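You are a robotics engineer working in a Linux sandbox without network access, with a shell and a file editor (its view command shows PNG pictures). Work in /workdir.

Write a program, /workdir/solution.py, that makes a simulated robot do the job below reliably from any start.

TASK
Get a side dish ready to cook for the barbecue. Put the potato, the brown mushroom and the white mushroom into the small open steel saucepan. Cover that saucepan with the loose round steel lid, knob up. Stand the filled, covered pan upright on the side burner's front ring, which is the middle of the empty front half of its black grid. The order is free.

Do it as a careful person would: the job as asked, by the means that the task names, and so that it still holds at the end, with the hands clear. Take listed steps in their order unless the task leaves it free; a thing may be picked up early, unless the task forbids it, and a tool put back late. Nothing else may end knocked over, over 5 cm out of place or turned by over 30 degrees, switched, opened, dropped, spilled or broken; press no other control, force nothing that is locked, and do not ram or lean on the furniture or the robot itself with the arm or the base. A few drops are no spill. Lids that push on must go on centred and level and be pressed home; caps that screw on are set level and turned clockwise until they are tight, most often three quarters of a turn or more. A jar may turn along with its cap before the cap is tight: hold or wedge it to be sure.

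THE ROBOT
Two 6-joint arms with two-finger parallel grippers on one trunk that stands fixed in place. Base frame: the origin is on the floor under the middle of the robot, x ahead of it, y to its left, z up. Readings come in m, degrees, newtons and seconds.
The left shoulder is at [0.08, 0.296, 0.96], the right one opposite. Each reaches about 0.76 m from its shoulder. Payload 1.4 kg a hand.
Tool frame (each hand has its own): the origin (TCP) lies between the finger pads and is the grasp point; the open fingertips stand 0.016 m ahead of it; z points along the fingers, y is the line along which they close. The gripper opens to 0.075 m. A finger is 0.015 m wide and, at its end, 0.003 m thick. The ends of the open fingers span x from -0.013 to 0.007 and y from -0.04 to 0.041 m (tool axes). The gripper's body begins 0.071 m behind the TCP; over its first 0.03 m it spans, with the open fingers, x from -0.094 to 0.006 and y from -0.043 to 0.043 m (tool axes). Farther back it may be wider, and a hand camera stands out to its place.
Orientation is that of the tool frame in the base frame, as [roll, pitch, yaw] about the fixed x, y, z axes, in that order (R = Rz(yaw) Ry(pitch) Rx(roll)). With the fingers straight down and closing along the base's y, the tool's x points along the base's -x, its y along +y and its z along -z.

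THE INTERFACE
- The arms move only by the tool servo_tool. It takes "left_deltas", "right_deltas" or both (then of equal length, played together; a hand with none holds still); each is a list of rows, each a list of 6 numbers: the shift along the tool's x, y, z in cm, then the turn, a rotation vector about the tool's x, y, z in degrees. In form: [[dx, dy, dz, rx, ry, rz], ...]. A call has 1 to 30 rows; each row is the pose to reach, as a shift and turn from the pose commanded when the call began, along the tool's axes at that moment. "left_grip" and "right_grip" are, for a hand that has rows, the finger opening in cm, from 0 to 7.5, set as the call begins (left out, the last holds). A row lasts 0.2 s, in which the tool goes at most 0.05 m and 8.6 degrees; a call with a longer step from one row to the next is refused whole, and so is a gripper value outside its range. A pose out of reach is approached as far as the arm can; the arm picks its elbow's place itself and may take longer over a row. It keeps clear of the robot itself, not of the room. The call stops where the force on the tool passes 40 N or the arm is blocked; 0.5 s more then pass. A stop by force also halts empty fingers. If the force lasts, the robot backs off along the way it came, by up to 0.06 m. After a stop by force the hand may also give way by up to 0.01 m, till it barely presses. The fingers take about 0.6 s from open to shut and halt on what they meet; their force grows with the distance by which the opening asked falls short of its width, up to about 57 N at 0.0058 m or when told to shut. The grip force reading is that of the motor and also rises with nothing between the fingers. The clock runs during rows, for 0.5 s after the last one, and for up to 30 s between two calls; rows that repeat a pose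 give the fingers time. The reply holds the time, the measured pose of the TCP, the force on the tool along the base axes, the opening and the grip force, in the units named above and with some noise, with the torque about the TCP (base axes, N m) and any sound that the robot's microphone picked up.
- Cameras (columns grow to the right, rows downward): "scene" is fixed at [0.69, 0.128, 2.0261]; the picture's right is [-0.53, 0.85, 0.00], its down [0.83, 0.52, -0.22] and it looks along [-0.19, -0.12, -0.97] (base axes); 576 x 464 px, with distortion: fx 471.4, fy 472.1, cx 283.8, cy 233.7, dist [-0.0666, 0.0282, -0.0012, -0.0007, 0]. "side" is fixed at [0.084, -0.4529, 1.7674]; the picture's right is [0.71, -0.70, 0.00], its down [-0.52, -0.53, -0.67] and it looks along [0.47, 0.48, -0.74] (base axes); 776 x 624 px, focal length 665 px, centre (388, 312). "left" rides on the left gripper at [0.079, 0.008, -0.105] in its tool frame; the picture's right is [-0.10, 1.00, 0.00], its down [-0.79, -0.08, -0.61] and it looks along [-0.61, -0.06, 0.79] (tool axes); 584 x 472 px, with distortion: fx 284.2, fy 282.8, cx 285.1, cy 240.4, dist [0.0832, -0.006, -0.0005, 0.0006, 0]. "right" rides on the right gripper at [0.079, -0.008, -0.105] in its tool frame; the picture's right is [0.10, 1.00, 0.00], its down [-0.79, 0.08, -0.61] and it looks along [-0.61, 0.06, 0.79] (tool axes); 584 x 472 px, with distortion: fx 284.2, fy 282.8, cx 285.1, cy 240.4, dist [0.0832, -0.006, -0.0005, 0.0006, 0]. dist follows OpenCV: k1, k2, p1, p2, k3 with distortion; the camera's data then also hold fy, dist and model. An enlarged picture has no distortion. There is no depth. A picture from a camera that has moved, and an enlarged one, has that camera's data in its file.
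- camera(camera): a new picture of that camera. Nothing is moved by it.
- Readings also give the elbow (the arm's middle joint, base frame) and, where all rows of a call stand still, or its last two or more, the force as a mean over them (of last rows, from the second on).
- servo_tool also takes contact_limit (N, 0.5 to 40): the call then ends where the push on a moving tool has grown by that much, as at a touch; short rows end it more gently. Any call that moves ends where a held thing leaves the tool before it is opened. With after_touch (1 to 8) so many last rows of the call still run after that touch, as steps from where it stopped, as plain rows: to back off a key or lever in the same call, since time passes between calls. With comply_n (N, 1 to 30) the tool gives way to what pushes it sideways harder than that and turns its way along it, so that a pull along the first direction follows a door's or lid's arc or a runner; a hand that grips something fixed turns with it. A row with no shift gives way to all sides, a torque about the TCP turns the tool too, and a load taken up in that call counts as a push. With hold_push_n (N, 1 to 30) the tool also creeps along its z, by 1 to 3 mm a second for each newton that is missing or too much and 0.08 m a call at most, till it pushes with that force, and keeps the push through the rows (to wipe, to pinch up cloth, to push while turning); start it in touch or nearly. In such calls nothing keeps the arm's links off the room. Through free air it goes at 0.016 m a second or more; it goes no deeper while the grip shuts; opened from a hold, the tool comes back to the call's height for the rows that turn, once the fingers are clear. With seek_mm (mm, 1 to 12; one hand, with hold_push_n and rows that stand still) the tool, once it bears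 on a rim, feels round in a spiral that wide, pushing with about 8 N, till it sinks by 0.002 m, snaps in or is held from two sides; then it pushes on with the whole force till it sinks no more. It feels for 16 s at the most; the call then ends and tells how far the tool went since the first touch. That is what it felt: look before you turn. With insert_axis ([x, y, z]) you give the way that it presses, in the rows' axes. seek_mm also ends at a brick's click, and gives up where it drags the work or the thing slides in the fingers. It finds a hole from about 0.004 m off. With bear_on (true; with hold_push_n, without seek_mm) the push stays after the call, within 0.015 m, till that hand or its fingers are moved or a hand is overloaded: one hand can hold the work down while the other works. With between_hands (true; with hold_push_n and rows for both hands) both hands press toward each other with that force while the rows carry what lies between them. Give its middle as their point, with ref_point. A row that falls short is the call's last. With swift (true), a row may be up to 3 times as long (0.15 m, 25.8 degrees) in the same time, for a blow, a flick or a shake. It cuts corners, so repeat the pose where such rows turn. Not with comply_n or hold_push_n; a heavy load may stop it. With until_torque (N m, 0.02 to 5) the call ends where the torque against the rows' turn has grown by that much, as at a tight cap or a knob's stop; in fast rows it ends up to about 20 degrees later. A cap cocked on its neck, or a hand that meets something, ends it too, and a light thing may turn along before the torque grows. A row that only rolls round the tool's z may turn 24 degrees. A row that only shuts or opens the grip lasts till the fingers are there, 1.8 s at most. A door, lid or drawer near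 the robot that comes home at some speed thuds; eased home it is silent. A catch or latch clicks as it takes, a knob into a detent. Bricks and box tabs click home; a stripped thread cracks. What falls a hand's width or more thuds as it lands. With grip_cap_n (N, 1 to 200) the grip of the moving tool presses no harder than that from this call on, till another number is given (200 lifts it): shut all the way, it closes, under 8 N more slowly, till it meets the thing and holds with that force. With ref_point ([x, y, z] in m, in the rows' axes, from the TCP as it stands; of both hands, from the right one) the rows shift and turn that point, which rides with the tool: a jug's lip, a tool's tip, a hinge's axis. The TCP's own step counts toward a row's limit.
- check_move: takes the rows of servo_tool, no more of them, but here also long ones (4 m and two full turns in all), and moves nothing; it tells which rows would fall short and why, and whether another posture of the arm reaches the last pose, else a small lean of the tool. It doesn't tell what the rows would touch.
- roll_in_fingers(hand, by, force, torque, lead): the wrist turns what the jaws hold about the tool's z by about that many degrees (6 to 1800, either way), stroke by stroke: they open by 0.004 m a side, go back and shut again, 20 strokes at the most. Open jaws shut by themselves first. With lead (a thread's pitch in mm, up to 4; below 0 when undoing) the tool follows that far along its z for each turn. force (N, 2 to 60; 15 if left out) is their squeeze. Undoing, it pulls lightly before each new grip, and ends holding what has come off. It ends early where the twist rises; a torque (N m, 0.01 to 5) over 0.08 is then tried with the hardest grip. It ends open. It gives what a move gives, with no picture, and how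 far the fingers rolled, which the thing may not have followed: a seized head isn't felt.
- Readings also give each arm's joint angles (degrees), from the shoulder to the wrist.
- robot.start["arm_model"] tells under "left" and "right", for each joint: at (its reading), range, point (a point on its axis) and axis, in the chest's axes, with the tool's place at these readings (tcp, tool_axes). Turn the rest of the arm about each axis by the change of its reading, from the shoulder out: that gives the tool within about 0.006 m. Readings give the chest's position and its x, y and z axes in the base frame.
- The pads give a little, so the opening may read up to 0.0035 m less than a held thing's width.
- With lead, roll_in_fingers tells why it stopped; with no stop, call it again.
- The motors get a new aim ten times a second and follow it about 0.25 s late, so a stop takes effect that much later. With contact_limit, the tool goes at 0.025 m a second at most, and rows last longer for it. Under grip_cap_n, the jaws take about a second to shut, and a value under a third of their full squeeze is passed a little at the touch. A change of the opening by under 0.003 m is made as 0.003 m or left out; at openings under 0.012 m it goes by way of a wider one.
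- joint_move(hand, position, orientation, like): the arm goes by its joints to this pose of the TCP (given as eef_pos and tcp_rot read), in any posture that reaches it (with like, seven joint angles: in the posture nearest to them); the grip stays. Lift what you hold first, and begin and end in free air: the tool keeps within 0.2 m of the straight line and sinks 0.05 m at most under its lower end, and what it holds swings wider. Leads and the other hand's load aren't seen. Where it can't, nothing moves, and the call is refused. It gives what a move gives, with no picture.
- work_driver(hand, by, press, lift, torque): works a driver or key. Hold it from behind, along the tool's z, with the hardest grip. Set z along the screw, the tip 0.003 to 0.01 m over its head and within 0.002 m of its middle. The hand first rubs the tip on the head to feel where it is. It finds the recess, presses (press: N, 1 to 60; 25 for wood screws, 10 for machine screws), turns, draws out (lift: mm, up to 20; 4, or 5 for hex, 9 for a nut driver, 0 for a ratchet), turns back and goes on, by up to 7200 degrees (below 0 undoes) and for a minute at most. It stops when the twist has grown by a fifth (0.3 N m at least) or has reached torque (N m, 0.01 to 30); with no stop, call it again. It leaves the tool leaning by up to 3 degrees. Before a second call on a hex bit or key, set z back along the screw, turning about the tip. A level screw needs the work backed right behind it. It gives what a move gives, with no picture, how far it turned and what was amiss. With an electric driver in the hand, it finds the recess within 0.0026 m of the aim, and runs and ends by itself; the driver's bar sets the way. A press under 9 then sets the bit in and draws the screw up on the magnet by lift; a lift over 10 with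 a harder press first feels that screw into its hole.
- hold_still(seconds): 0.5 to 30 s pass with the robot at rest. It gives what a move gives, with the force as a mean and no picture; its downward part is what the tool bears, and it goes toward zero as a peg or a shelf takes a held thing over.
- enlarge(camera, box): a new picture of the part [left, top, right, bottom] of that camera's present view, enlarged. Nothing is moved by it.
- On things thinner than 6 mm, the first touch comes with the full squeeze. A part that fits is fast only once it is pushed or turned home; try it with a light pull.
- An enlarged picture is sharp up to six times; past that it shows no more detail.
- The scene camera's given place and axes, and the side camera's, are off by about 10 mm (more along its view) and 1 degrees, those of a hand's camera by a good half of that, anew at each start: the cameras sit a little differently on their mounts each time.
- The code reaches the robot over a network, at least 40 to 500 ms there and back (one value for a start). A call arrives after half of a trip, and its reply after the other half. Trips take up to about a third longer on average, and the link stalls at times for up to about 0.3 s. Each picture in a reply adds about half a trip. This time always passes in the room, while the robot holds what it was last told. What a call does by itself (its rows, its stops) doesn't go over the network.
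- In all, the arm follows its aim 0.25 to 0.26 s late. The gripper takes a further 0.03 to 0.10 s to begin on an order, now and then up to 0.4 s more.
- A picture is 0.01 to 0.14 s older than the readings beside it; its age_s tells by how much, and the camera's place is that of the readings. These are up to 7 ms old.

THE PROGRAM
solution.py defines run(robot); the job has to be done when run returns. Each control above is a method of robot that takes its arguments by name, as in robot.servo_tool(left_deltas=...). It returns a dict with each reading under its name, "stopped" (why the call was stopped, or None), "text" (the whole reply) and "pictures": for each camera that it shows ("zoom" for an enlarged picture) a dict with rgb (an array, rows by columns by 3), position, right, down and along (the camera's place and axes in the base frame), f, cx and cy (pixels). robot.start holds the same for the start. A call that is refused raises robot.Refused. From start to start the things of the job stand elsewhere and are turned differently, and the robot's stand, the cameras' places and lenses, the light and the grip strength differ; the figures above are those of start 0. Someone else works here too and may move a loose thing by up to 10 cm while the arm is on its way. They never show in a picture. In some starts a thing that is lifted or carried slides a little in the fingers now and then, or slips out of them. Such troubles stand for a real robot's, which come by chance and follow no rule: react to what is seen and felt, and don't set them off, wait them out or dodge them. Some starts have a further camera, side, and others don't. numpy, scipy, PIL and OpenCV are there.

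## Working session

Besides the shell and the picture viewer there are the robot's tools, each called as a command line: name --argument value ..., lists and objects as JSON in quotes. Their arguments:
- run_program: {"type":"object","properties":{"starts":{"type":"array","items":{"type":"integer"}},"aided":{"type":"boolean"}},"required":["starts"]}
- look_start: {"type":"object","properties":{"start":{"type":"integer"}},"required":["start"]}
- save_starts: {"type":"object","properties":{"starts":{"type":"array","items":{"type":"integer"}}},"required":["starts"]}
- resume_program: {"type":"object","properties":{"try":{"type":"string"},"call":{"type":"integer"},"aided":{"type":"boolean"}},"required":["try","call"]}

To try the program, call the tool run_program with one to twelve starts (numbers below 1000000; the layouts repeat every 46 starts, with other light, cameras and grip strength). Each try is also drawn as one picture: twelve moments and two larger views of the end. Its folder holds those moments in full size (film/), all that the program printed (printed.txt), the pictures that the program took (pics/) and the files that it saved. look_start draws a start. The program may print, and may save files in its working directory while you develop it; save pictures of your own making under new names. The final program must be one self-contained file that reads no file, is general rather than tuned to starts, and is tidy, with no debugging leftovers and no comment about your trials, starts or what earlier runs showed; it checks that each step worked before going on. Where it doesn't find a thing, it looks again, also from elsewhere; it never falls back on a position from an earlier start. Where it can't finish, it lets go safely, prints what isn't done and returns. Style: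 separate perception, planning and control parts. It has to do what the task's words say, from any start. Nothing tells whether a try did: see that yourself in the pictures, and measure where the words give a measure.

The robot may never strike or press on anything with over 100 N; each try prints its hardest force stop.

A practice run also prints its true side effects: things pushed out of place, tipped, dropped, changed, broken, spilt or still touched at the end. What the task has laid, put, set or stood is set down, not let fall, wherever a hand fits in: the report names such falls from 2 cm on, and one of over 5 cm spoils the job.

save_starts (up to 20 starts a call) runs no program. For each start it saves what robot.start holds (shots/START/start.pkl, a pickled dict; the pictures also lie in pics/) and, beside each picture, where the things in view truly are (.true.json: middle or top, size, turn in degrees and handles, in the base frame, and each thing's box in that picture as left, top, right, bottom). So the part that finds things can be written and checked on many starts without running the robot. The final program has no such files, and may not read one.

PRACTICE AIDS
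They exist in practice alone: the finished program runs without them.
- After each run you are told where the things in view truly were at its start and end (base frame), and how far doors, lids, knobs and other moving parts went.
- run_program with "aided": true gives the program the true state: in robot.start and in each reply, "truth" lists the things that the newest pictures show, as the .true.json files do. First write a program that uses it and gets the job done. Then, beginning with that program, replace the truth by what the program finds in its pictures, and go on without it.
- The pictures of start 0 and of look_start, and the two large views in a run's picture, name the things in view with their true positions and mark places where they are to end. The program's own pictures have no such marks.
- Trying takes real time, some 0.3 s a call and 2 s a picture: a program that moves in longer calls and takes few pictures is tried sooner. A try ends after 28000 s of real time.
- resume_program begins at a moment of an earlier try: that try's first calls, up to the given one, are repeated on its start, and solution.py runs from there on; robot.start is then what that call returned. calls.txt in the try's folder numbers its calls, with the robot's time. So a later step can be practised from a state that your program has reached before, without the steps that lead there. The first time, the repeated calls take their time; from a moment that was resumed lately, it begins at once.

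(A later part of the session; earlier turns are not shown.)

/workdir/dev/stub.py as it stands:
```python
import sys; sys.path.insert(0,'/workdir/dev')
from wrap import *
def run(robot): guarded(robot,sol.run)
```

run_program --starts '[0,4,7,8,9,10]' --aided true

```text
start 0: the program ran to its end; ended at 422 s after 222 calls; force stops 0; side effects: none; picture: runs/056_start0/film.png
truly, at the start (base frame, m): mushroom middle [0.488, 0.047, 0.942], turned -45.0 degrees; small saucepan middle [0.441, -0.084, 0.986], turned -167.0 degrees; mushroom middle [0.566, 0.065, 0.942], turned -45.0 degrees; potato middle [0.557, -0.204, 0.946], turned -45.0 degrees; small saucepan lid middle [0.663, -0.38, 0.939], turned -9.0 degrees; front ring top [0.528, 0.297, 0.948], turned -77.0 degrees; side burner igniter button middle [0.355, 0.283, 0.828], slid to -0.0 (shut 0.0, open 0.005); rear ring knob middle [0.355, 0.219, 0.766], turned to 0.0 degrees (shut 0.0, open 180.0); front ring knob middle [0.327, 0.34, 0.761], turned to 0.0 degrees (shut 0.0, open 180.0); side burner drip tray middle [0.533, 0.309, 0.65], slid to 0.0 (shut 0.0, open 0.36); pan support middle [0.696, 0.346, 0.911], turned -77.0 degrees
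truly, at the end (base frame, m): mushroom middle [0.532, 0.256, 0.991], turned 11.0 degrees; small saucepan middle [0.552, 0.209, 1.014], turned -76.0 degrees; mushroom middle [0.491, 0.285, 0.993], turned 16.0 degrees; potato middle [0.523, 0.315, 0.977], turned 141.0 degrees; small saucepan lid middle [0.532, 0.3, 1.054], turned 81.0 degrees; front ring top [0.528, 0.297, 0.948], turned -77.0 degrees; front ring knob middle [0.327, 0.34, 0.761], turned to 0.0 degrees (shut 0.0, open 180.0); rear ring knob middle [0.355, 0.219, 0.766], turned to 0.0 degrees (shut 0.0, open 180.0)
truly, parts that move: side burner igniter button slides from 0 (shut) to 5 (open) mm: -0 at the start, -0 to -0 on the way, -0 at the end; rear ring knob turns from 0 (shut) to 180 (open) degrees: 0 at the start, 0 to 0 on the way, 0 at the end; front ring knob turns from 0 (shut) to 180 (open) degrees: 0 at the start, 0 to 0 on the way, 0 at the end; side burner drip tray slides from 0 (shut) to 360 (open) mm: 0 at the start, 0 to 0 on the way, 0 at the end
Done: the filled and covered saucepan stands on the front ring.

start 4: the program ran to its end; ended at 427 s after 228 calls; force stops 0; side effects: none; picture: runs/056_start4/film.png
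truly, at the start (base frame, m): mushroom middle [0.488, 0.118, 0.942], turned -45.0 degrees; small saucepan middle [0.441, -0.013, 0.986], turned -167.0 degrees; mushroom middle [0.566, 0.136, 0.942], turned -45.0 degrees; potato middle [0.581, -0.171, 0.946], turned 55.0 degrees; small saucepan lid middle [0.679, -0.29, 0.939], turned 111.0 degrees; front ring top [0.528, 0.368, 0.948], turned -77.0 degrees; side burner igniter button middle [0.355, 0.353, 0.828], slid to -0.0 (shut 0.0, open 0.005); rear ring knob middle [0.355, 0.289, 0.766], turned to 0.0 degrees (shut 0.0, open 180.0); front ring knob middle [0.327, 0.41, 0.761], turned to 0.0 degrees (shut 0.0, open 180.0); side burner drip tray middle [0.533, 0.379, 0.65], slid to 0.0 (shut 0.0, open 0.36); pan support middle [0.696, 0.417, 0.911], turned -77.0 degrees
truly, at the end (base frame, m): mushroom middle [0.503, 0.4, 0.973], turned 33.0 degrees; small saucepan middle [0.44, 0.333, 1.014], turned -159.0 degrees; mushroom middle [0.489, 0.356, 0.971], turned -55.0 degrees; potato middle [0.543, 0.368, 0.978], turned 72.0 degrees; small saucepan lid middle [0.524, 0.369, 1.054], turned 121.0 degrees; front ring top [0.528, 0.368, 0.948], turned -77.0 degrees; side burner igniter button middle [0.355, 0.353, 0.828], slid to -0.0 (shut 0.0, open 0.005); rear ring knob middle [0.355, 0.289, 0.766], turned to 0.0 degrees (shut 0.0, open 180.0); front ring knob middle [0.327, 0.41, 0.761], turned to 0.0 degrees (shut 0.0, open 180.0)
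truly, parts that move: side burner igniter button slides from 0 (shut) to 5 (open) mm: -0 at the start, -0 to -0 on the way, -0 at the end; rear ring knob turns from 0 (shut) to 180 (open) degrees: 0 at the start, 0 to 0 on the way, 0 at the end; front ring knob turns from 0 (shut) to 180 (open) degrees: 0 at the start, 0 to 0 on the way, 0 at the end; side burner drip tray slides from 0 (shut) to 360 (open) mm: 0 at the start, 0 to 0 on the way, 0 at the end
Done: the filled and covered saucepan stands on the front ring.

start 7: the program ran to its end; ended at 481 s after 247 calls; force stops 0; side effects: none; picture: runs/056_start7/film.png
truly, at the start (base frame, m): mushroom middle [0.453, 0.082, 0.942], turned -45.0 degrees; small saucepan middle [0.406, -0.049, 0.986], turned -167.0 degrees; mushroom middle [0.531, 0.1, 0.942], turned -45.0 degrees; potato middle [0.521, -0.169, 0.946], turned -45.0 degrees; small saucepan lid middle [0.672, -0.32, 0.939], turned -179.0 degrees; front ring top [0.493, 0.333, 0.948], turned -77.0 degrees; side burner igniter button middle [0.319, 0.318, 0.828], slid to -0.0 (shut 0.0, open 0.005); front ring knob middle [0.292, 0.375, 0.761], turned to 0.0 degrees (shut 0.0, open 180.0); rear ring knob middle [0.32, 0.254, 0.766], turned to 0.0 degrees (shut 0.0, open 180.0); right igniter button middle [0.098, 0.738, 0.822], slid to -0.0 (shut 0.0, open 0.005); pan support middle [0.661, 0.382, 0.911], turned -77.0 degrees
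truly, at the end (base frame, m): mushroom middle [0.475, 0.295, 0.972], turned 112.0 degrees; small saucepan middle [0.511, 0.239, 1.014], turned -80.0 degrees; mushroom middle [0.514, 0.29, 0.999], turned 151.0 degrees; potato middle [0.507, 0.344, 0.978], turned 158.0 degrees; small saucepan lid middle [0.492, 0.329, 1.054], turned -89.0 degrees; front ring top [0.493, 0.333, 0.948], turned -77.0 degrees; side burner igniter button middle [0.319, 0.318, 0.828], slid to -0.0 (shut 0.0, open 0.005); rear ring knob middle [0.32, 0.254, 0.766], turned to 0.0 degrees (shut 0.0, open 180.0); front ring knob middle [0.292, 0.375, 0.761], turned to 0.0 degrees (shut 0.0, open 180.0); pan support middle [0.661, 0.382, 0.911], turned -77.0 degrees
truly, parts that move: side burner igniter button slides from 0 (shut) to 5 (open) mm: -0 at the start, -0 to -0 on the way, -0 at the end; front ring knob turns from 0 (shut) to 180 (open) degrees: 0 at the start, 0 to 0 on the way, 0 at the end; rear ring knob turns from 0 (shut) to 180 (open) degrees: 0 at the start, 0 to 0 on the way, 0 at the end; right igniter button slides from 0 (shut) to 5 (open) mm: -0 at the start, -0 to -0 on the way, -0 at the end; side burner drip tray slides from 0 (shut) to 360 (open) mm: 0 at the start, 0 to 0 on the way, 0 at the end
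Done: the filled and covered saucepan stands on the front ring.

start 8: the program ran to its end; ended at 439 s after 234 calls; force stops 0; side effects: none; picture: runs/056_start8/film.png
truly, at the start (base frame, m): mushroom middle [0.524, 0.011, 0.942], turned -45.0 degrees; small saucepan middle [0.477, -0.12, 0.986], turned -167.0 degrees; mushroom middle [0.602, 0.029, 0.942], turned -45.0 degrees; potato middle [0.592, -0.24, 0.946], turned -45.0 degrees; small saucepan lid middle [0.745, -0.331, 0.939], turned -67.0 degrees; front ring top [0.563, 0.262, 0.948], turned -77.0 degrees; side burner igniter button middle [0.39, 0.247, 0.828], slid to -0.0 (shut 0.0, open 0.005); front ring knob middle [0.362, 0.304, 0.761], turned to 0.0 degrees (shut 0.0, open 180.0); rear ring knob middle [0.39, 0.183, 0.766], turned to 0.0 degrees (shut 0.0, open 180.0); side burner drip tray middle [0.568, 0.273, 0.65], slid to 0.0 (shut 0.0, open 0.36); right igniter button middle [0.168, 0.668, 0.822], slid to -0.0 (shut 0.0, open 0.005); pan support middle [0.732, 0.311, 0.911], turned -77.0 degrees
truly, at the end (base frame, m): mushroom middle [0.584, 0.228, 0.975], turned 100.0 degrees; small saucepan middle [0.592, 0.175, 1.014], turned -71.0 degrees; mushroom middle [0.525, 0.241, 0.972], turned -29.0 degrees; potato middle [0.563, 0.287, 0.978], turned 164.0 degrees; small saucepan lid middle [0.561, 0.263, 1.054], turned 28.0 degrees; front ring top [0.563, 0.262, 0.948], turned -77.0 degrees; front ring knob middle [0.362, 0.304, 0.761], turned to 0.0 degrees (shut 0.0, open 180.0); rear ring knob middle [0.39, 0.183, 0.766], turned to 0.0 degrees (shut 0.0, open 180.0)
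truly, parts that move: side burner igniter button slides from 0 (shut) to 5 (open) mm: -0 at the start, -0 to -0 on the way, -0 at the end; front ring knob turns from 0 (shut) to 180 (open) degrees: 0 at the start, 0 to 0 on the way, 0 at the end; rear ring knob turns from 0 (shut) to 180 (open) degrees: 0 at the start, 0 to 0 on the way, 0 at the end; side burner drip tray slides from 0 (shut) to 360 (open) mm: 0 at the start, 0 to 0 on the way, 0 at the end; right igniter button slides from 0 (shut) to 5 (open) mm: -0 at the start, -0 to -0 on the way, -0 at the end
Done: the filled and covered saucepan stands on the front ring.

start 9: the program ran to its end; ended at 470 s after 229 calls; force stops 0; side effects: none; picture: runs/056_start9/film.png
truly, at the start (base frame, m): mushroom middle [0.453, 0.082, 0.942], turned -45.0 degrees; small saucepan middle [0.406, -0.049, 0.986], turned -167.0 degrees; mushroom middle [0.531, 0.1, 0.942], turned -45.0 degrees; potato middle [0.627, -0.144, 0.946], turned -17.0 degrees; small saucepan lid middle [0.669, -0.369, 0.939], turned -166.0 degrees; front ring top [0.493, 0.333, 0.948], turned -77.0 degrees; side burner igniter button middle [0.319, 0.318, 0.828], slid to -0.0 (shut 0.0, open 0.005); front ring knob middle [0.292, 0.375, 0.761], turned to 0.0 degrees (shut 0.0, open 180.0); rear ring knob middle [0.32, 0.254, 0.766], turned to 0.0 degrees (shut 0.0, open 180.0); pan support middle [0.661, 0.382, 0.911], turned -77.0 degrees
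truly, at the end (base frame, m): mushroom middle [0.49, 0.371, 0.972], turned 53.0 degrees; small saucepan middle [0.413, 0.297, 1.014], turned -154.0 degrees; mushroom middle [0.458, 0.324, 0.972], turned -55.0 degrees; potato middle [0.517, 0.33, 0.978], turned 48.0 degrees; small saucepan lid middle [0.496, 0.334, 1.054], turned -155.0 degrees; front ring top [0.493, 0.333, 0.948], turned -77.0 degrees; side burner igniter button middle [0.319, 0.318, 0.828], slid to -0.0 (shut 0.0, open 0.005); rear ring knob middle [0.32, 0.254, 0.766], turned to 0.0 degrees (shut 0.0, open 180.0); front ring knob middle [0.292, 0.375, 0.761], turned to 0.0 degrees (shut 0.0, open 180.0); pan support middle [0.661, 0.382, 0.911], turned -77.0 degrees
truly, parts that move: side burner igniter button slides from 0 (shut) to 5 (open) mm: -0 at the start, -0 to -0 on the way, -0 at the end; front ring knob turns from 0 (shut) to 180 (open) degrees: 0 at the start, 0 to 0 on the way, 0 at the end; rear ring knob turns from 0 (shut) to 180 (open) degrees: 0 at the start, 0 to 0 on the way, 0 at the end; side burner drip tray slides from 0 (shut) to 360 (open) mm: 0 at the start, 0 to 0 on the way, 0 at the end
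Done: the filled and covered saucepan stands on the front ring.

start 10: the program ran to its end; ended at 428 s after 239 calls; force stops 0; side effects: none; picture: runs/056_start10/film.png
truly, at the start (base frame, m): mushroom middle [0.524, 0.082, 0.942], turned -45.0 degrees; small saucepan middle [0.477, -0.049, 0.986], turned -167.0 degrees; mushroom middle [0.602, 0.1, 0.942], turned -45.0 degrees; potato middle [0.592, -0.169, 0.946], turned -45.0 degrees; small saucepan lid middle [0.707, -0.358, 0.939], turned 149.0 degrees; front ring top [0.563, 0.333, 0.948], turned -77.0 degrees; side burner igniter button middle [0.39, 0.318, 0.828], slid to -0.0 (shut 0.0, open 0.005); rear ring knob middle [0.39, 0.254, 0.766], turned to 0.0 degrees (shut 0.0, open 180.0); front ring knob middle [0.362, 0.375, 0.761], turned to 0.0 degrees (shut 0.0, open 180.0); side burner drip tray middle [0.568, 0.344, 0.65], slid to 0.0 (shut 0.0, open 0.36); pan support middle [0.732, 0.382, 0.911], turned -77.0 degrees
truly, at the end (base frame, m): mushroom middle [0.58, 0.297, 0.972], turned -33.0 degrees; small saucepan middle [0.471, 0.311, 1.014], turned -166.0 degrees; mushroom middle [0.532, 0.304, 0.976], turned 43.0 degrees; potato middle [0.574, 0.354, 0.978], turned -15.0 degrees; small saucepan lid middle [0.562, 0.335, 1.054], turned 155.0 degrees; front ring top [0.563, 0.333, 0.948], turned -77.0 degrees; side burner igniter button middle [0.39, 0.318, 0.828], slid to -0.0 (shut 0.0, open 0.005); rear ring knob middle [0.39, 0.254, 0.766], turned to 0.0 degrees (shut 0.0, open 180.0); front ring knob middle [0.362, 0.375, 0.761], turned to 0.0 degrees (shut 0.0, open 180.0)
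truly, parts that move: side burner igniter button slides from 0 (shut) to 5 (open) mm: -0 at the start, -0 to -0 on the way, -0 at the end; rear ring knob turns from 0 (shut) to 180 (open) degrees: 0 at the start, 0 to 0 on the way, 0 at the end; front ring knob turns from 0 (shut) to 180 (open) degrees: 0 at the start, 0 to 0 on the way, 0 at the end; side burner drip tray slides from 0 (shut) to 360 (open) mm: 0 at the start, 0 to 0 on the way, 0 at the end
Done: the filled and covered saucepan stands on the front ring.
```

View /workdir/runs/056_start0/film.png

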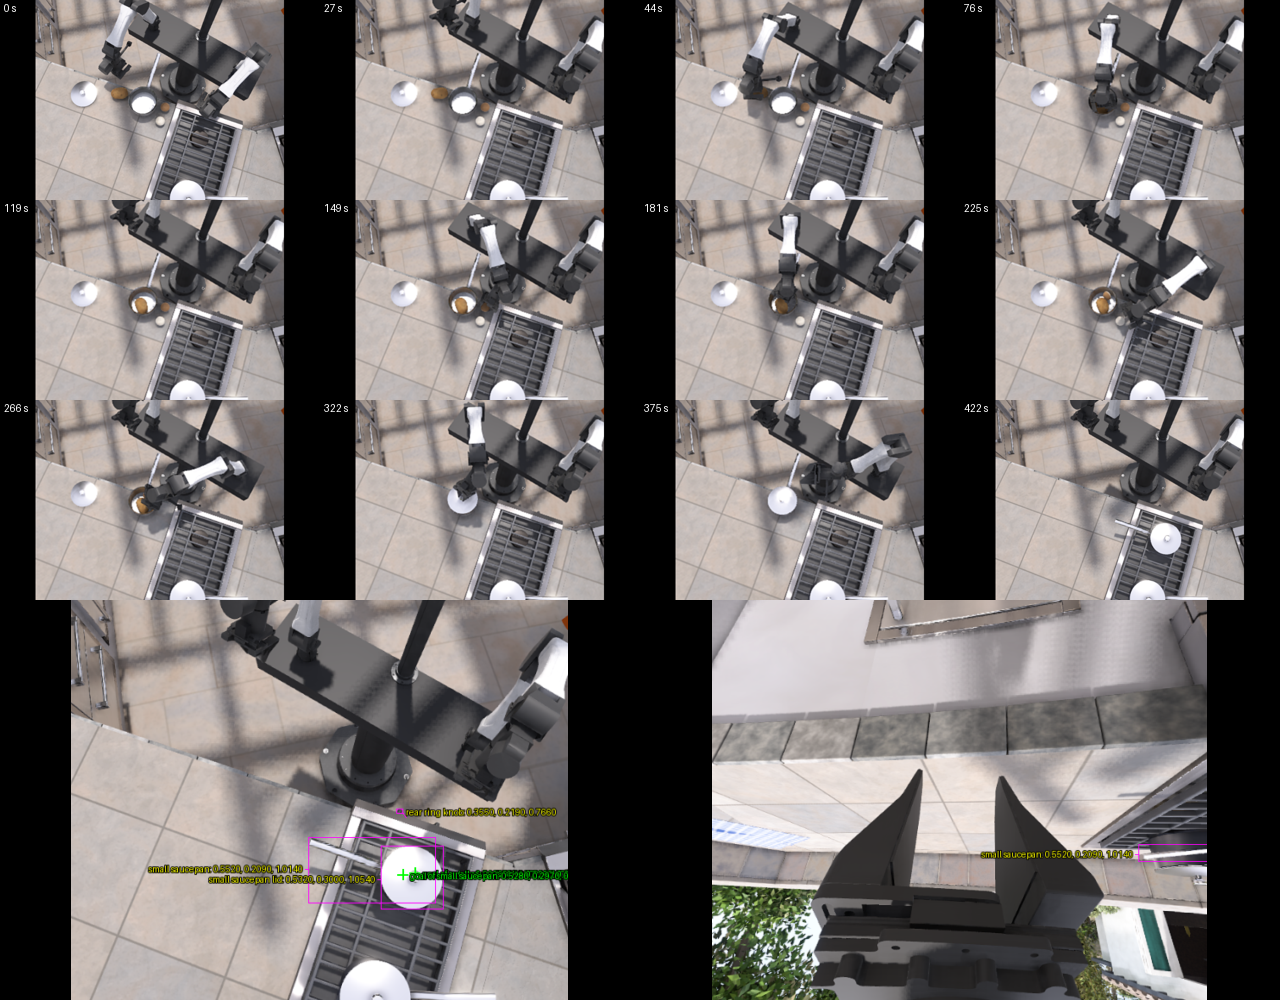

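```bash
cd /workdir && cat src/d_world.py src/f_control.py
```

```text
# ----------------------------------------------------------------------------------------------
# Perception: where the things and the hands are
# ----------------------------------------------------------------------------------------------

class Belief:
    """The joint covariance of six error terms for each camera, arm and thing."""

    def __init__(self, names):
        self.slots = {name: 6 * k + np.arange(6) for k, name in enumerate(names)}
        self.covariance = np.eye(6 * len(names))

    def rows(self, names):
        return np.concatenate([self.slots[name] for name in names])

    def of(self, names):
        return self.covariance[np.ix_(self.rows(names), self.rows(names))]

    def loosen(self, name, deviations):
        self.covariance[self.slots[name], self.slots[name]] += np.square(deviations)

    def reset(self, name, deviations):
        self.covariance[self.slots[name]] = self.covariance[:, self.slots[name]] = 0
        self.loosen(name, deviations)

    def absorb(self, names, fit):
        """Takes in a fit of some errors and returns what follows from it for all of them."""
        prior = self.of(names)
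        gain = np.linalg.solve(prior, self.covariance[self.rows(names)]).T
        self.covariance -= gain @ (prior - fit.covariance) @ gain.T
        changes = gain @ fit.parameters
        return {name: changes[slot] for name, slot in self.slots.items()}


class World:
    """The best estimate of the things' poses, of the arms' joint errors and of the cameras' mounts.

    Riders are the things in the pan and the lid that closes it; their poses are kept in the pan's frame.
    """
    JOINT_ERROR = np.array([0.6, 1.2, 1.6, 2.2, 2.0, 2.2]) * DEG
    JOINT_PLAY = np.array([0.3, 0.4, 0.6, 0.6, 0.5, 0.5]) * DEG
    WORK_AREA = (0.3, -0.8), (1.1, 0.7)
    LEAST_SEEN, LEAST_SUPPORT, FOUND_SUPPORT = 20, 0.35, 0.55

    def __init__(self, robot, arms):
        self.robot, self.arms, self.things = robot, arms, make_things()
        self.belief = Belief(["scene", *HANDS, *self.things])
        self.belief.reset("scene", spread(10, 16, 0.8, 0.8))
        self.scene = Picture.from_reply(robot.start["pictures"]["scene"])
        self.mounts, self.last_joints, self.riders = {}, {}, {}
        for hand in HANDS:
            self.belief.reset(hand, self.JOINT_ERROR)

    def __getitem__(self, name):
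        if name in self.riders:
            return self.things[name].at(self["saucepan"].pose @ self.riders[name])
        for arm in self.arms.values():
            if arm.load == name:
                return self.things[name].at(arm.pose @ arm.grip)
        return self.things[name]

    def knows(self, name):
        """Whether a thing has a known place of its own."""
        return self.things[name].pose is not None

    def unknown(self):
        return [name for name in self.things if not self.knows(name) and name not in self.riders]

    def is_standing(self, name):
        return self.knows(name) and all(arm.load != name for arm in self.arms.values())

    def contents(self):
        return [self[name] for name in self.riders if name != "lid"]

    def standing(self, *without):
        """The things whose places are known and that no hand holds."""
        names = [name for name in self.things if self.is_standing(name) and name not in without]
        return [self[name] for name in names] + (self.contents() if "saucepan" in names else [])

    def floor_under(self, thing):
        """The level at which a thing would come to rest if it were let go."""
        if thing.name != "saucepan" and self.knows("saucepan") and self["saucepan"].holds(thing):
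            return self["saucepan"].position[2] + (Pan.HEIGHT if thing.name == "lid" else Pan.FLOOR)
        return self["side burner"].floor_under(thing.position)

    def room_for(self, thing, poses):
        """How far a thing at these poses on the counter would be from the other things and from the edges."""
        points = carry(poses, thing.hull)
        return np.minimum(clearance(points, self.standing(thing.name, "side burner")),
                          self["side burner"].from_edges(points).min(axis=-1))

    def put(self, thing, deviations):
        self.forget(thing.name)
        self.things[thing.name] = thing
        self.belief.reset(thing.name, deviations)

    def forget(self, name):
        self.things[name] = self.things[name].at(None)
        self.riders.pop(name, None)
        if name == "lid":
            self.things["saucepan"].lid = None

    def stow(self, thing):
        """From now on the thing goes wherever the pan goes."""
        self.forget(thing.name)
        self.riders[thing.name] = inverse(self["saucepan"].pose) @ thing.pose
        if thing.name == "lid":
            self.things["saucepan"].lid = thing.at(self.riders["lid"])

    def stow_vegetables(self):
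        for name, thing in list(self.things.items()):
            if isinstance(thing, Vegetable) and self.is_standing(name) and self["saucepan"].holds(thing):
                self.stow(thing)

    def calibrate_mount(self, hand, data):
        """Finds the camera's true place on the hand from the outline of the fingers; the best result is kept."""
        arm, picture = self.arms[hand], Picture.from_reply(data)
        nominal = inverse(arm.reading) @ picture.pose
        fitter = OutlineFit(picture, [Fingers(arm.opening)], lambda change: [inverse(nudged(nominal, change))],
                            np.diag(spread(5, 5, 0.5, 0.5) ** 2))
        along = np.r_[nominal[:3, 2], 0, 0, 0]
        fit = max((fitter.search(start=depth * MM * along) for depth in (-10, 0, 10)), key=lambda fit: fit.score)
        if fit.support[0] > self.mounts.get(hand, (None, -1))[1]:
            self.mounts[hand] = nudged(nominal, fit.parameters), fit.support[0]

    def eye(self, camera):
        return self.scene.pose if camera == "scene" else self.arms[camera].pose @ self.mounts[camera][0]

    def take(self, camera, around=None, half_width=0.17):
        """A new picture, enlarged round a point if one is given, with its camera's best known pose."""
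        if around is None:
            picture = Picture.from_reply(self.robot.camera(camera=camera)["pictures"][camera])
        else:
            half = half_width * self.scene.focal[0] / norm(around - self.scene.pose[:3, 3])
            middle = np.clip(self.scene.project(around), half, self.scene.size - half)
            box = [int(edge) for edge in (*(middle - half), *(middle + half))]
            picture = Picture.from_reply(self.robot.enlarge(camera=camera, box=box)["pictures"]["zoom"])
        picture.pose = self.eye(camera)
        for hand, arm in self.arms.items():
            for part in Gripper.convex_parts(arm.opening):
                picture.hide(carry(arm.pose, part), 2 * MM if hand == camera else 6 * MM)
            if hand != camera:
                centres, radii = Gripper.body_balls()
                balls = [*zip(carry(arm.pose, centres), radii), *zip(*arm_balls(hand, arm.joints + arm.offsets))]
                for centre, radius in balls:
                    picture.hide(centre[None], radius + 6 * MM)
        return picture

    def fit(self, picture, camera, names, screens):
        """The errors of a camera, of the arms and of things that best explain a picture; and their names."""
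        holders = {arm.load: hand for hand, arm in self.arms.items() if arm.load in names}
        hands = [hand for hand in HANDS if hand == camera or hand in holders.values()]
        slots = ["scene"] * (camera == "scene") + hands + names

        def placing(errors):
            errors = dict(zip(slots, errors.reshape(-1, 6)))
            tools = {hand: forward(hand, self.arms[hand].joints + self.arms[hand].offsets + errors[hand])
                     for hand in hands}
            eye = inverse(nudged(picture.pose, errors[camera]) if camera == "scene"
                          else tools[camera] @ self.mounts[camera][0])
            return [eye @ (tools[holders[name]] @ slipped(self.arms[holders[name]].grip, errors[name])
                           if name in holders else nudged(self.things[name].pose, errors[name])) for name in names]

        things, screens = [self.things[name] for name in names], [self[name] for name in screens]
        return OutlineFit(picture, things, placing, self.belief.of(slots), screens).search(), slots

    def match(self, picture, camera, least_supports, screens):
        """Tells of each thing in good view whether it is near its place; if all are, the fit is taken in."""
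        names = list(least_supports)
        fit, slots = self.fit(picture, camera, names, [name for name in screens if name not in names])
        verdicts = {name: bool(support >= least_supports[name])
                    for name, seen, support in zip(names, fit.seen, fit.support) if seen >= self.LEAST_SEEN}
        if all(verdicts.values()):
            self.apply(self.belief.absorb(slots, fit))
            picture.pose = self.eye(camera)
        return verdicts

    def seek(self, picture, camera, name, screens):
        """The verdict on a thing that fits poorly; a wider search is taken in where it does clearly better."""
        near_support = self.fit(picture, camera, [name], [other for other in screens if other != name])[0].support[0]
        firm = self.belief.covariance.copy()
        self.belief.loosen(name, spread(10, 3, 3, 10) if self.is_standing(name) else 5 * self[name].creep)
        if camera in HANDS:
            self.belief.loosen(camera, self.JOINT_ERROR / 2)
        if self.match(picture, camera, {name: max(self.FOUND_SUPPORT, near_support + 0.15)}, screens).get(name):
            return True
        self.belief.covariance = firm
        return self.match(picture, camera, {name: self.LEAST_SUPPORT}, screens).get(name)

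    def correct(self, picture, camera, names, sought):
        """Corrects the estimates by a picture and gives the verdicts; more is asked of sought things."""
        for hand, arm in self.arms.items():
            travel = np.abs(arm.joints - self.last_joints.get(hand, 0)).max()
            self.last_joints[hand] = arm.joints
            self.belief.loosen(hand, self.JOINT_PLAY * np.clip(travel / (15 * DEG), 0.4 * (hand == camera), 1.3))
            if arm.load:
                self.belief.loosen(arm.load, self[arm.load].creep)
        names = [name for name in names if self.knows(name) and picture.shows(picture.outline(self[name])[0]).any()]
        for name in names:
            self.belief.loosen(name, spread(0.5, 0, 0, 0.2))
        asked = {name: self.FOUND_SUPPORT if name in sought else self.LEAST_SUPPORT for name in names}
        verdicts = {}
        while asked and not all((verdicts := self.match(picture, camera, asked, names)).values()):
            asked = {name: support for name, support in asked.items() if verdicts.get(name, True)}
        for name in names:
            if name not in asked:
                verdicts[name] = name in sought and self.seek(picture, camera, name, names)
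        return verdicts

    def apply(self, changes):
        self.scene.pose = nudged(self.scene.pose, changes["scene"])
        for name, thing in self.things.items():
            if self.knows(name):
                self.things[name] = thing.at(nudged(thing.pose, changes[name]))
        for hand, arm in self.arms.items():
            arm.offsets = arm.offsets + changes[hand]
            if arm.load:
                arm.grip = slipped(arm.grip, changes[arm.load])

    def look_at(self, name, camera):
        """Looks at a thing and its neighbours. Tells whether it is still there, or None if it is out of sight."""
        spot = self[name].spot
        names = [other for other in self.things if self.knows(other)
                 and (camera == "scene" if other == "side burner" else norm(self[other].position - spot) < 0.2)]
        sought = [name] + [arm.load for arm in self.arms.values()]
        return self.correct(self.take(camera, spot if camera == "scene" else None), camera, names, sought).get(name)

    def find(self, picture):
        """Searches a picture for things whose places are not known, and enters those that it finds."""
        view = picture.from_above(*self.WORK_AREA, 1.5 * MM)
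        loose = spread(50, 0.5, 0.2, 5)
        if not self.knows("side burner"):
            for place in likely_places(view, self.things["side burner"], lambda place: True, 1):
                support, burner = fit_place(picture, at_front_end(view, fit_place(picture, place)[1]))
                if support > self.FOUND_SUPPORT:
                    self.put(burner, loose)
        if not self.knows("side burner"):
            return
        burner, others = self["side burner"], self.standing("side burner")

        def allowed(place):
            return (burner.is_work_area(place.position) and place.shows_in(picture)
                    and not any(place.overlaps(other) for other in others))

        def rated(place):
            """A pan needs a handle, and any outline finds some edges on the grid."""
            floor = burner.floor_under(place.position)
            handle, place = along_handle(view, place) if isinstance(place, Pan) else (0.1, place)
            support, place = fit_place(picture, on_floor(picture, place, floor), others)
            return support + handle - 0.1 - 0.15 * (floor > COUNTER), place

        options = []
        for name in self.unknown():
            fits = map(rated, likely_places(view, self.things[name], allowed, 3))
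            options.append([(0, None)] + [(merit, place) for merit, place in fits if merit > self.FOUND_SUPPORT])
        for choice in sorted(itertools.product(*options), key=lambda choice: -sum(merit for merit, _ in choice)):
            places = [place for _, place in choice if place]
            if not any(one.overlaps(other) for one, other in itertools.combinations(places, 2)):
                for place in places:
                    self.put(place, loose)
                return

    def search(self, camera):
        """Checks the known things in a new picture and searches it for the others."""
        picture, names = self.take(camera), list(self.things)
        if camera == "scene":
            for name, there in self.correct(picture, camera, names, names).items():
                if not there and name != "side burner" and self.is_standing(name):
                    self.forget(name)
            if self.is_standing("saucepan"):
                merit, pan = along_handle(picture, self["saucepan"])
                if merit > 0.15 and abs(wrap(heading(pan.pose) - heading(self["saucepan"].pose))) > 7 * DEG:
                    self.forget("saucepan")
        if self.unknown():
            self.find(picture)
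            if not self.knows("saucepan") and "lid" in self.riders:
                self.forget("lid")
                self.find(picture)
            self.correct(picture, camera, names if camera == "scene" else names[1:], names)

    def inspect_pan(self):
        """Looks closely from above, to see how the lid sits on the pan or else what lies in it."""
        laid_on = self.is_standing("lid") and self["saucepan"].holds(self["lid"])
        covered = laid_on or "lid" in self.riders
        expected = [] if covered else self.contents()
        for thing in expected:
            self.put(thing, thing.unrest)
        picture, names = self.take("scene", self["saucepan"].position), list(self.things)
        verdicts = self.correct(picture, "scene", names, names)
        unseen = [thing for thing in expected if verdicts.get(thing.name) is False]
        if covered and any(thing.brown and thing.shows_in(picture) for thing in self.contents()):
            self.forget("lid")
        elif laid_on and self["saucepan"].is_closed_by(self["lid"]):
            self.stow(self["lid"])
        for thing in unseen:
            self.forget(thing.name)
        if self.unknown():
            self.find(self.take("scene"))
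        for thing in unseen:
            if not self.knows(thing.name):
                self.stow(thing)
        self.stow_vegetables()


# ----------------------------------------------------------------------------------------------
# Control: an arm that follows poses, allowing for its joint errors, friction and sag
# ----------------------------------------------------------------------------------------------

class Arm:
    """Joints are as read; with offsets added they are the true ones, and bias is what the command adds."""
    MOST_ROWS, MOST_BIAS = 30, 18 * MM

    def __init__(self, robot, hand):
        self.robot, self.hand = robot, hand
        self.offsets, self.bias = np.zeros(6), np.zeros(6)
        self.load = self.grip = None
        self.weight, self.weight_point = 0.0, np.zeros(3)
        self.note(robot.start)
        self.command = self.joints

    def note(self, reply):
        self.reading = shift(*reply[f"{self.hand}_eef_pos"])
        self.reading[:3, :3] = Rotation.from_euler("xyz", reply[f"{self.hand}_tcp_rot"], degrees=True).as_matrix()
        self.joints = solve_joints(self.hand, self.reading, least_bend=0)[0]
        self.opening, self.pressure = reply[f"{self.hand}_gripper_width"], reply[f"{self.hand}_grip_force"]
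        self.posture = reply[f"{self.hand}_joint angles"]

    @property
    def pose(self):
        return forward(self.hand, self.joints + self.offsets)

    def commands_for(self, poses):
        joints = solve_joints(self.hand, poses)[0] - self.offsets
        commands = joints - sag(self.hand, joints, self.weight_point, self.weight) + self.bias
        return np.clip(commands, JOINT_LOW + 1.5 * DEG, JOINT_HIGH - 1.5 * DEG)

    def send(self, commands, opening=None, **options):
        """One call that runs through joint commands."""
        relative = inverse(forward(self.hand, self.command)) @ forward(self.hand, commands)
        turns = Rotation.from_matrix(relative[:, :3, :3]).as_rotvec(degrees=True)
        options[f"{self.hand}_deltas"] = np.column_stack([100 * relative[:, :3, 3], turns]).tolist()
        if opening is not None:
            options[f"{self.hand}_grip"] = float(np.clip(100 * opening, 0, 7.5))
        reply = self.robot.servo_tool(**options)
        self.note(reply)
        if reply["stopped"] or "out of reach" in reply["text"]:
            self.bias = np.zeros(6)
            self.command = self.commands_for(self.pose)
            self.anchor()
            raise Trouble(f"the {self.hand} arm was stopped")
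        self.command = commands[-1]

    def follow(self, poses, speed=0.11, at_once=False):
        """Moves smoothly through true poses at up to that speed, or at once: in a single call."""
        way = np.vstack([np.linspace(self.command, self.commands_for(poses[0]), 8), self.commands_for(poses[1:])])
        frames = forward(self.hand, way)
        steps = np.array([change_between(*pair) for pair in zip(frames, frames[1:])])
        rows = np.r_[0, np.cumsum(np.maximum(norm(steps[:, :3]), 0.25 * norm(steps[:, 3:])) / (0.2 * speed) + 1e-6)]
        calls = 1 if at_once else int(np.ceil(rows[-1] / 22))
        count = min(int(np.ceil(1.25 * rows[-1] / calls)) + 2, self.MOST_ROWS)
        paces = np.minimum(np.minimum(np.arange(count), np.arange(count)[::-1]) + 0.7, 0.2 * count + 1)
        for call in range(calls):
            stops = (call + np.cumsum(paces) / paces.sum()) / calls * rows[-1]
            self.send(resampled(way, np.interp(stops, rows, np.arange(len(way)))))

    def move(self, pose, speed=0.06):
        self.follow(between(self.pose, pose, np.linspace(0, 1, 12)), speed)

    def settle(self, pose, tolerance=2 * MM, tries=3):
        """Adds to the command until the hand rests at the pose, unless something is in its way."""
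        for _ in range(tries):
            start, error = self.pose, change_between(self.pose, pose)[:3]
            if gap_between(start, pose) < tolerance:
                break
            missing = solve_joints(self.hand, pose)[0] - self.joints - self.offsets
            bias = self.bias + self.command + 0.8 * missing - self.commands_for(pose)
            size = gap_between(self.reading, forward(self.hand, self.joints + bias))
            self.bias = bias * self.MOST_BIAS / max(size, self.MOST_BIAS)
            self.send(np.linspace(self.command, self.commands_for(pose), 4)[1:])
            if norm(error) > 0.011 and change_between(start, self.pose)[:3] @ unit(error) < 0.0015:
                self.relax(self.weight)
                raise Trouble(f"the {self.hand} hand has met something")

    def relax(self, weight=0.0):
        """Takes away all push and pull but that for a weight, so that the hand stays where it is."""
        self.weight, self.bias = weight, np.zeros(6)
        self.move(self.pose, 0.03)

    def set_fingers(self, opening, force=200.0):
        """The next move begins without bias. A stop does no harm here, since the arm is to stand still anyway."""
        self.bias = np.zeros(6)
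        with contextlib.suppress(Trouble):
            self.send(self.command[None], opening, grip_cap_n=force)

    def wait(self, seconds=0.5):
        self.note(self.robot.hold_still(seconds=seconds))

    def presses(self, force):
        """Whether the fingers press harder than that; a reading that is near it is taken thrice."""
        readings = [self.pressure]
        while abs(readings[0] - force) < 0.7 and len(readings) < 3:
            self.wait()
            readings.append(self.pressure)
        return np.mean(readings) > force

    def pinch(self, width):
        """Closes lightly on a soft thing that is at most so wide, in tries that each end a little narrower.

        A fine order given in touch can squeeze hard, so each try opens first and ends with the smallest step.
        """
        free = width
        while free > 0.7 * width:
            self.set_fingers(free + 6.5 * MM)
            self.set_fingers(free + 2 * MM)
            self.set_fingers(self.opening - 2.2 * MM)
            if self.presses(1.5):
                break
            free = min(free - 0.2 * MM, self.opening)

    def anchor(self):
        """Makes the robot's commanded pose equal to the one kept here, with the elbow bent the same way."""
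        pose = forward(self.hand, self.command)
        angles = Rotation.from_matrix(pose[:3, :3]).as_euler("xyz", degrees=True)
        posture = [*self.posture[:3], float(self.command[2] / DEG), *self.posture[4:]]
        try:
            self.note(self.robot.joint_move(hand=self.hand, position=pose[:3, 3].tolist(),
                                            orientation=angles.tolist(), like=posture))
        except self.robot.Refused:
            self.command = self.joints
```

```bash
cd /workdir && cp solution.py dev/sol_v056.py && cp dev/stub.py solution.py
```

```text
(no output)
```

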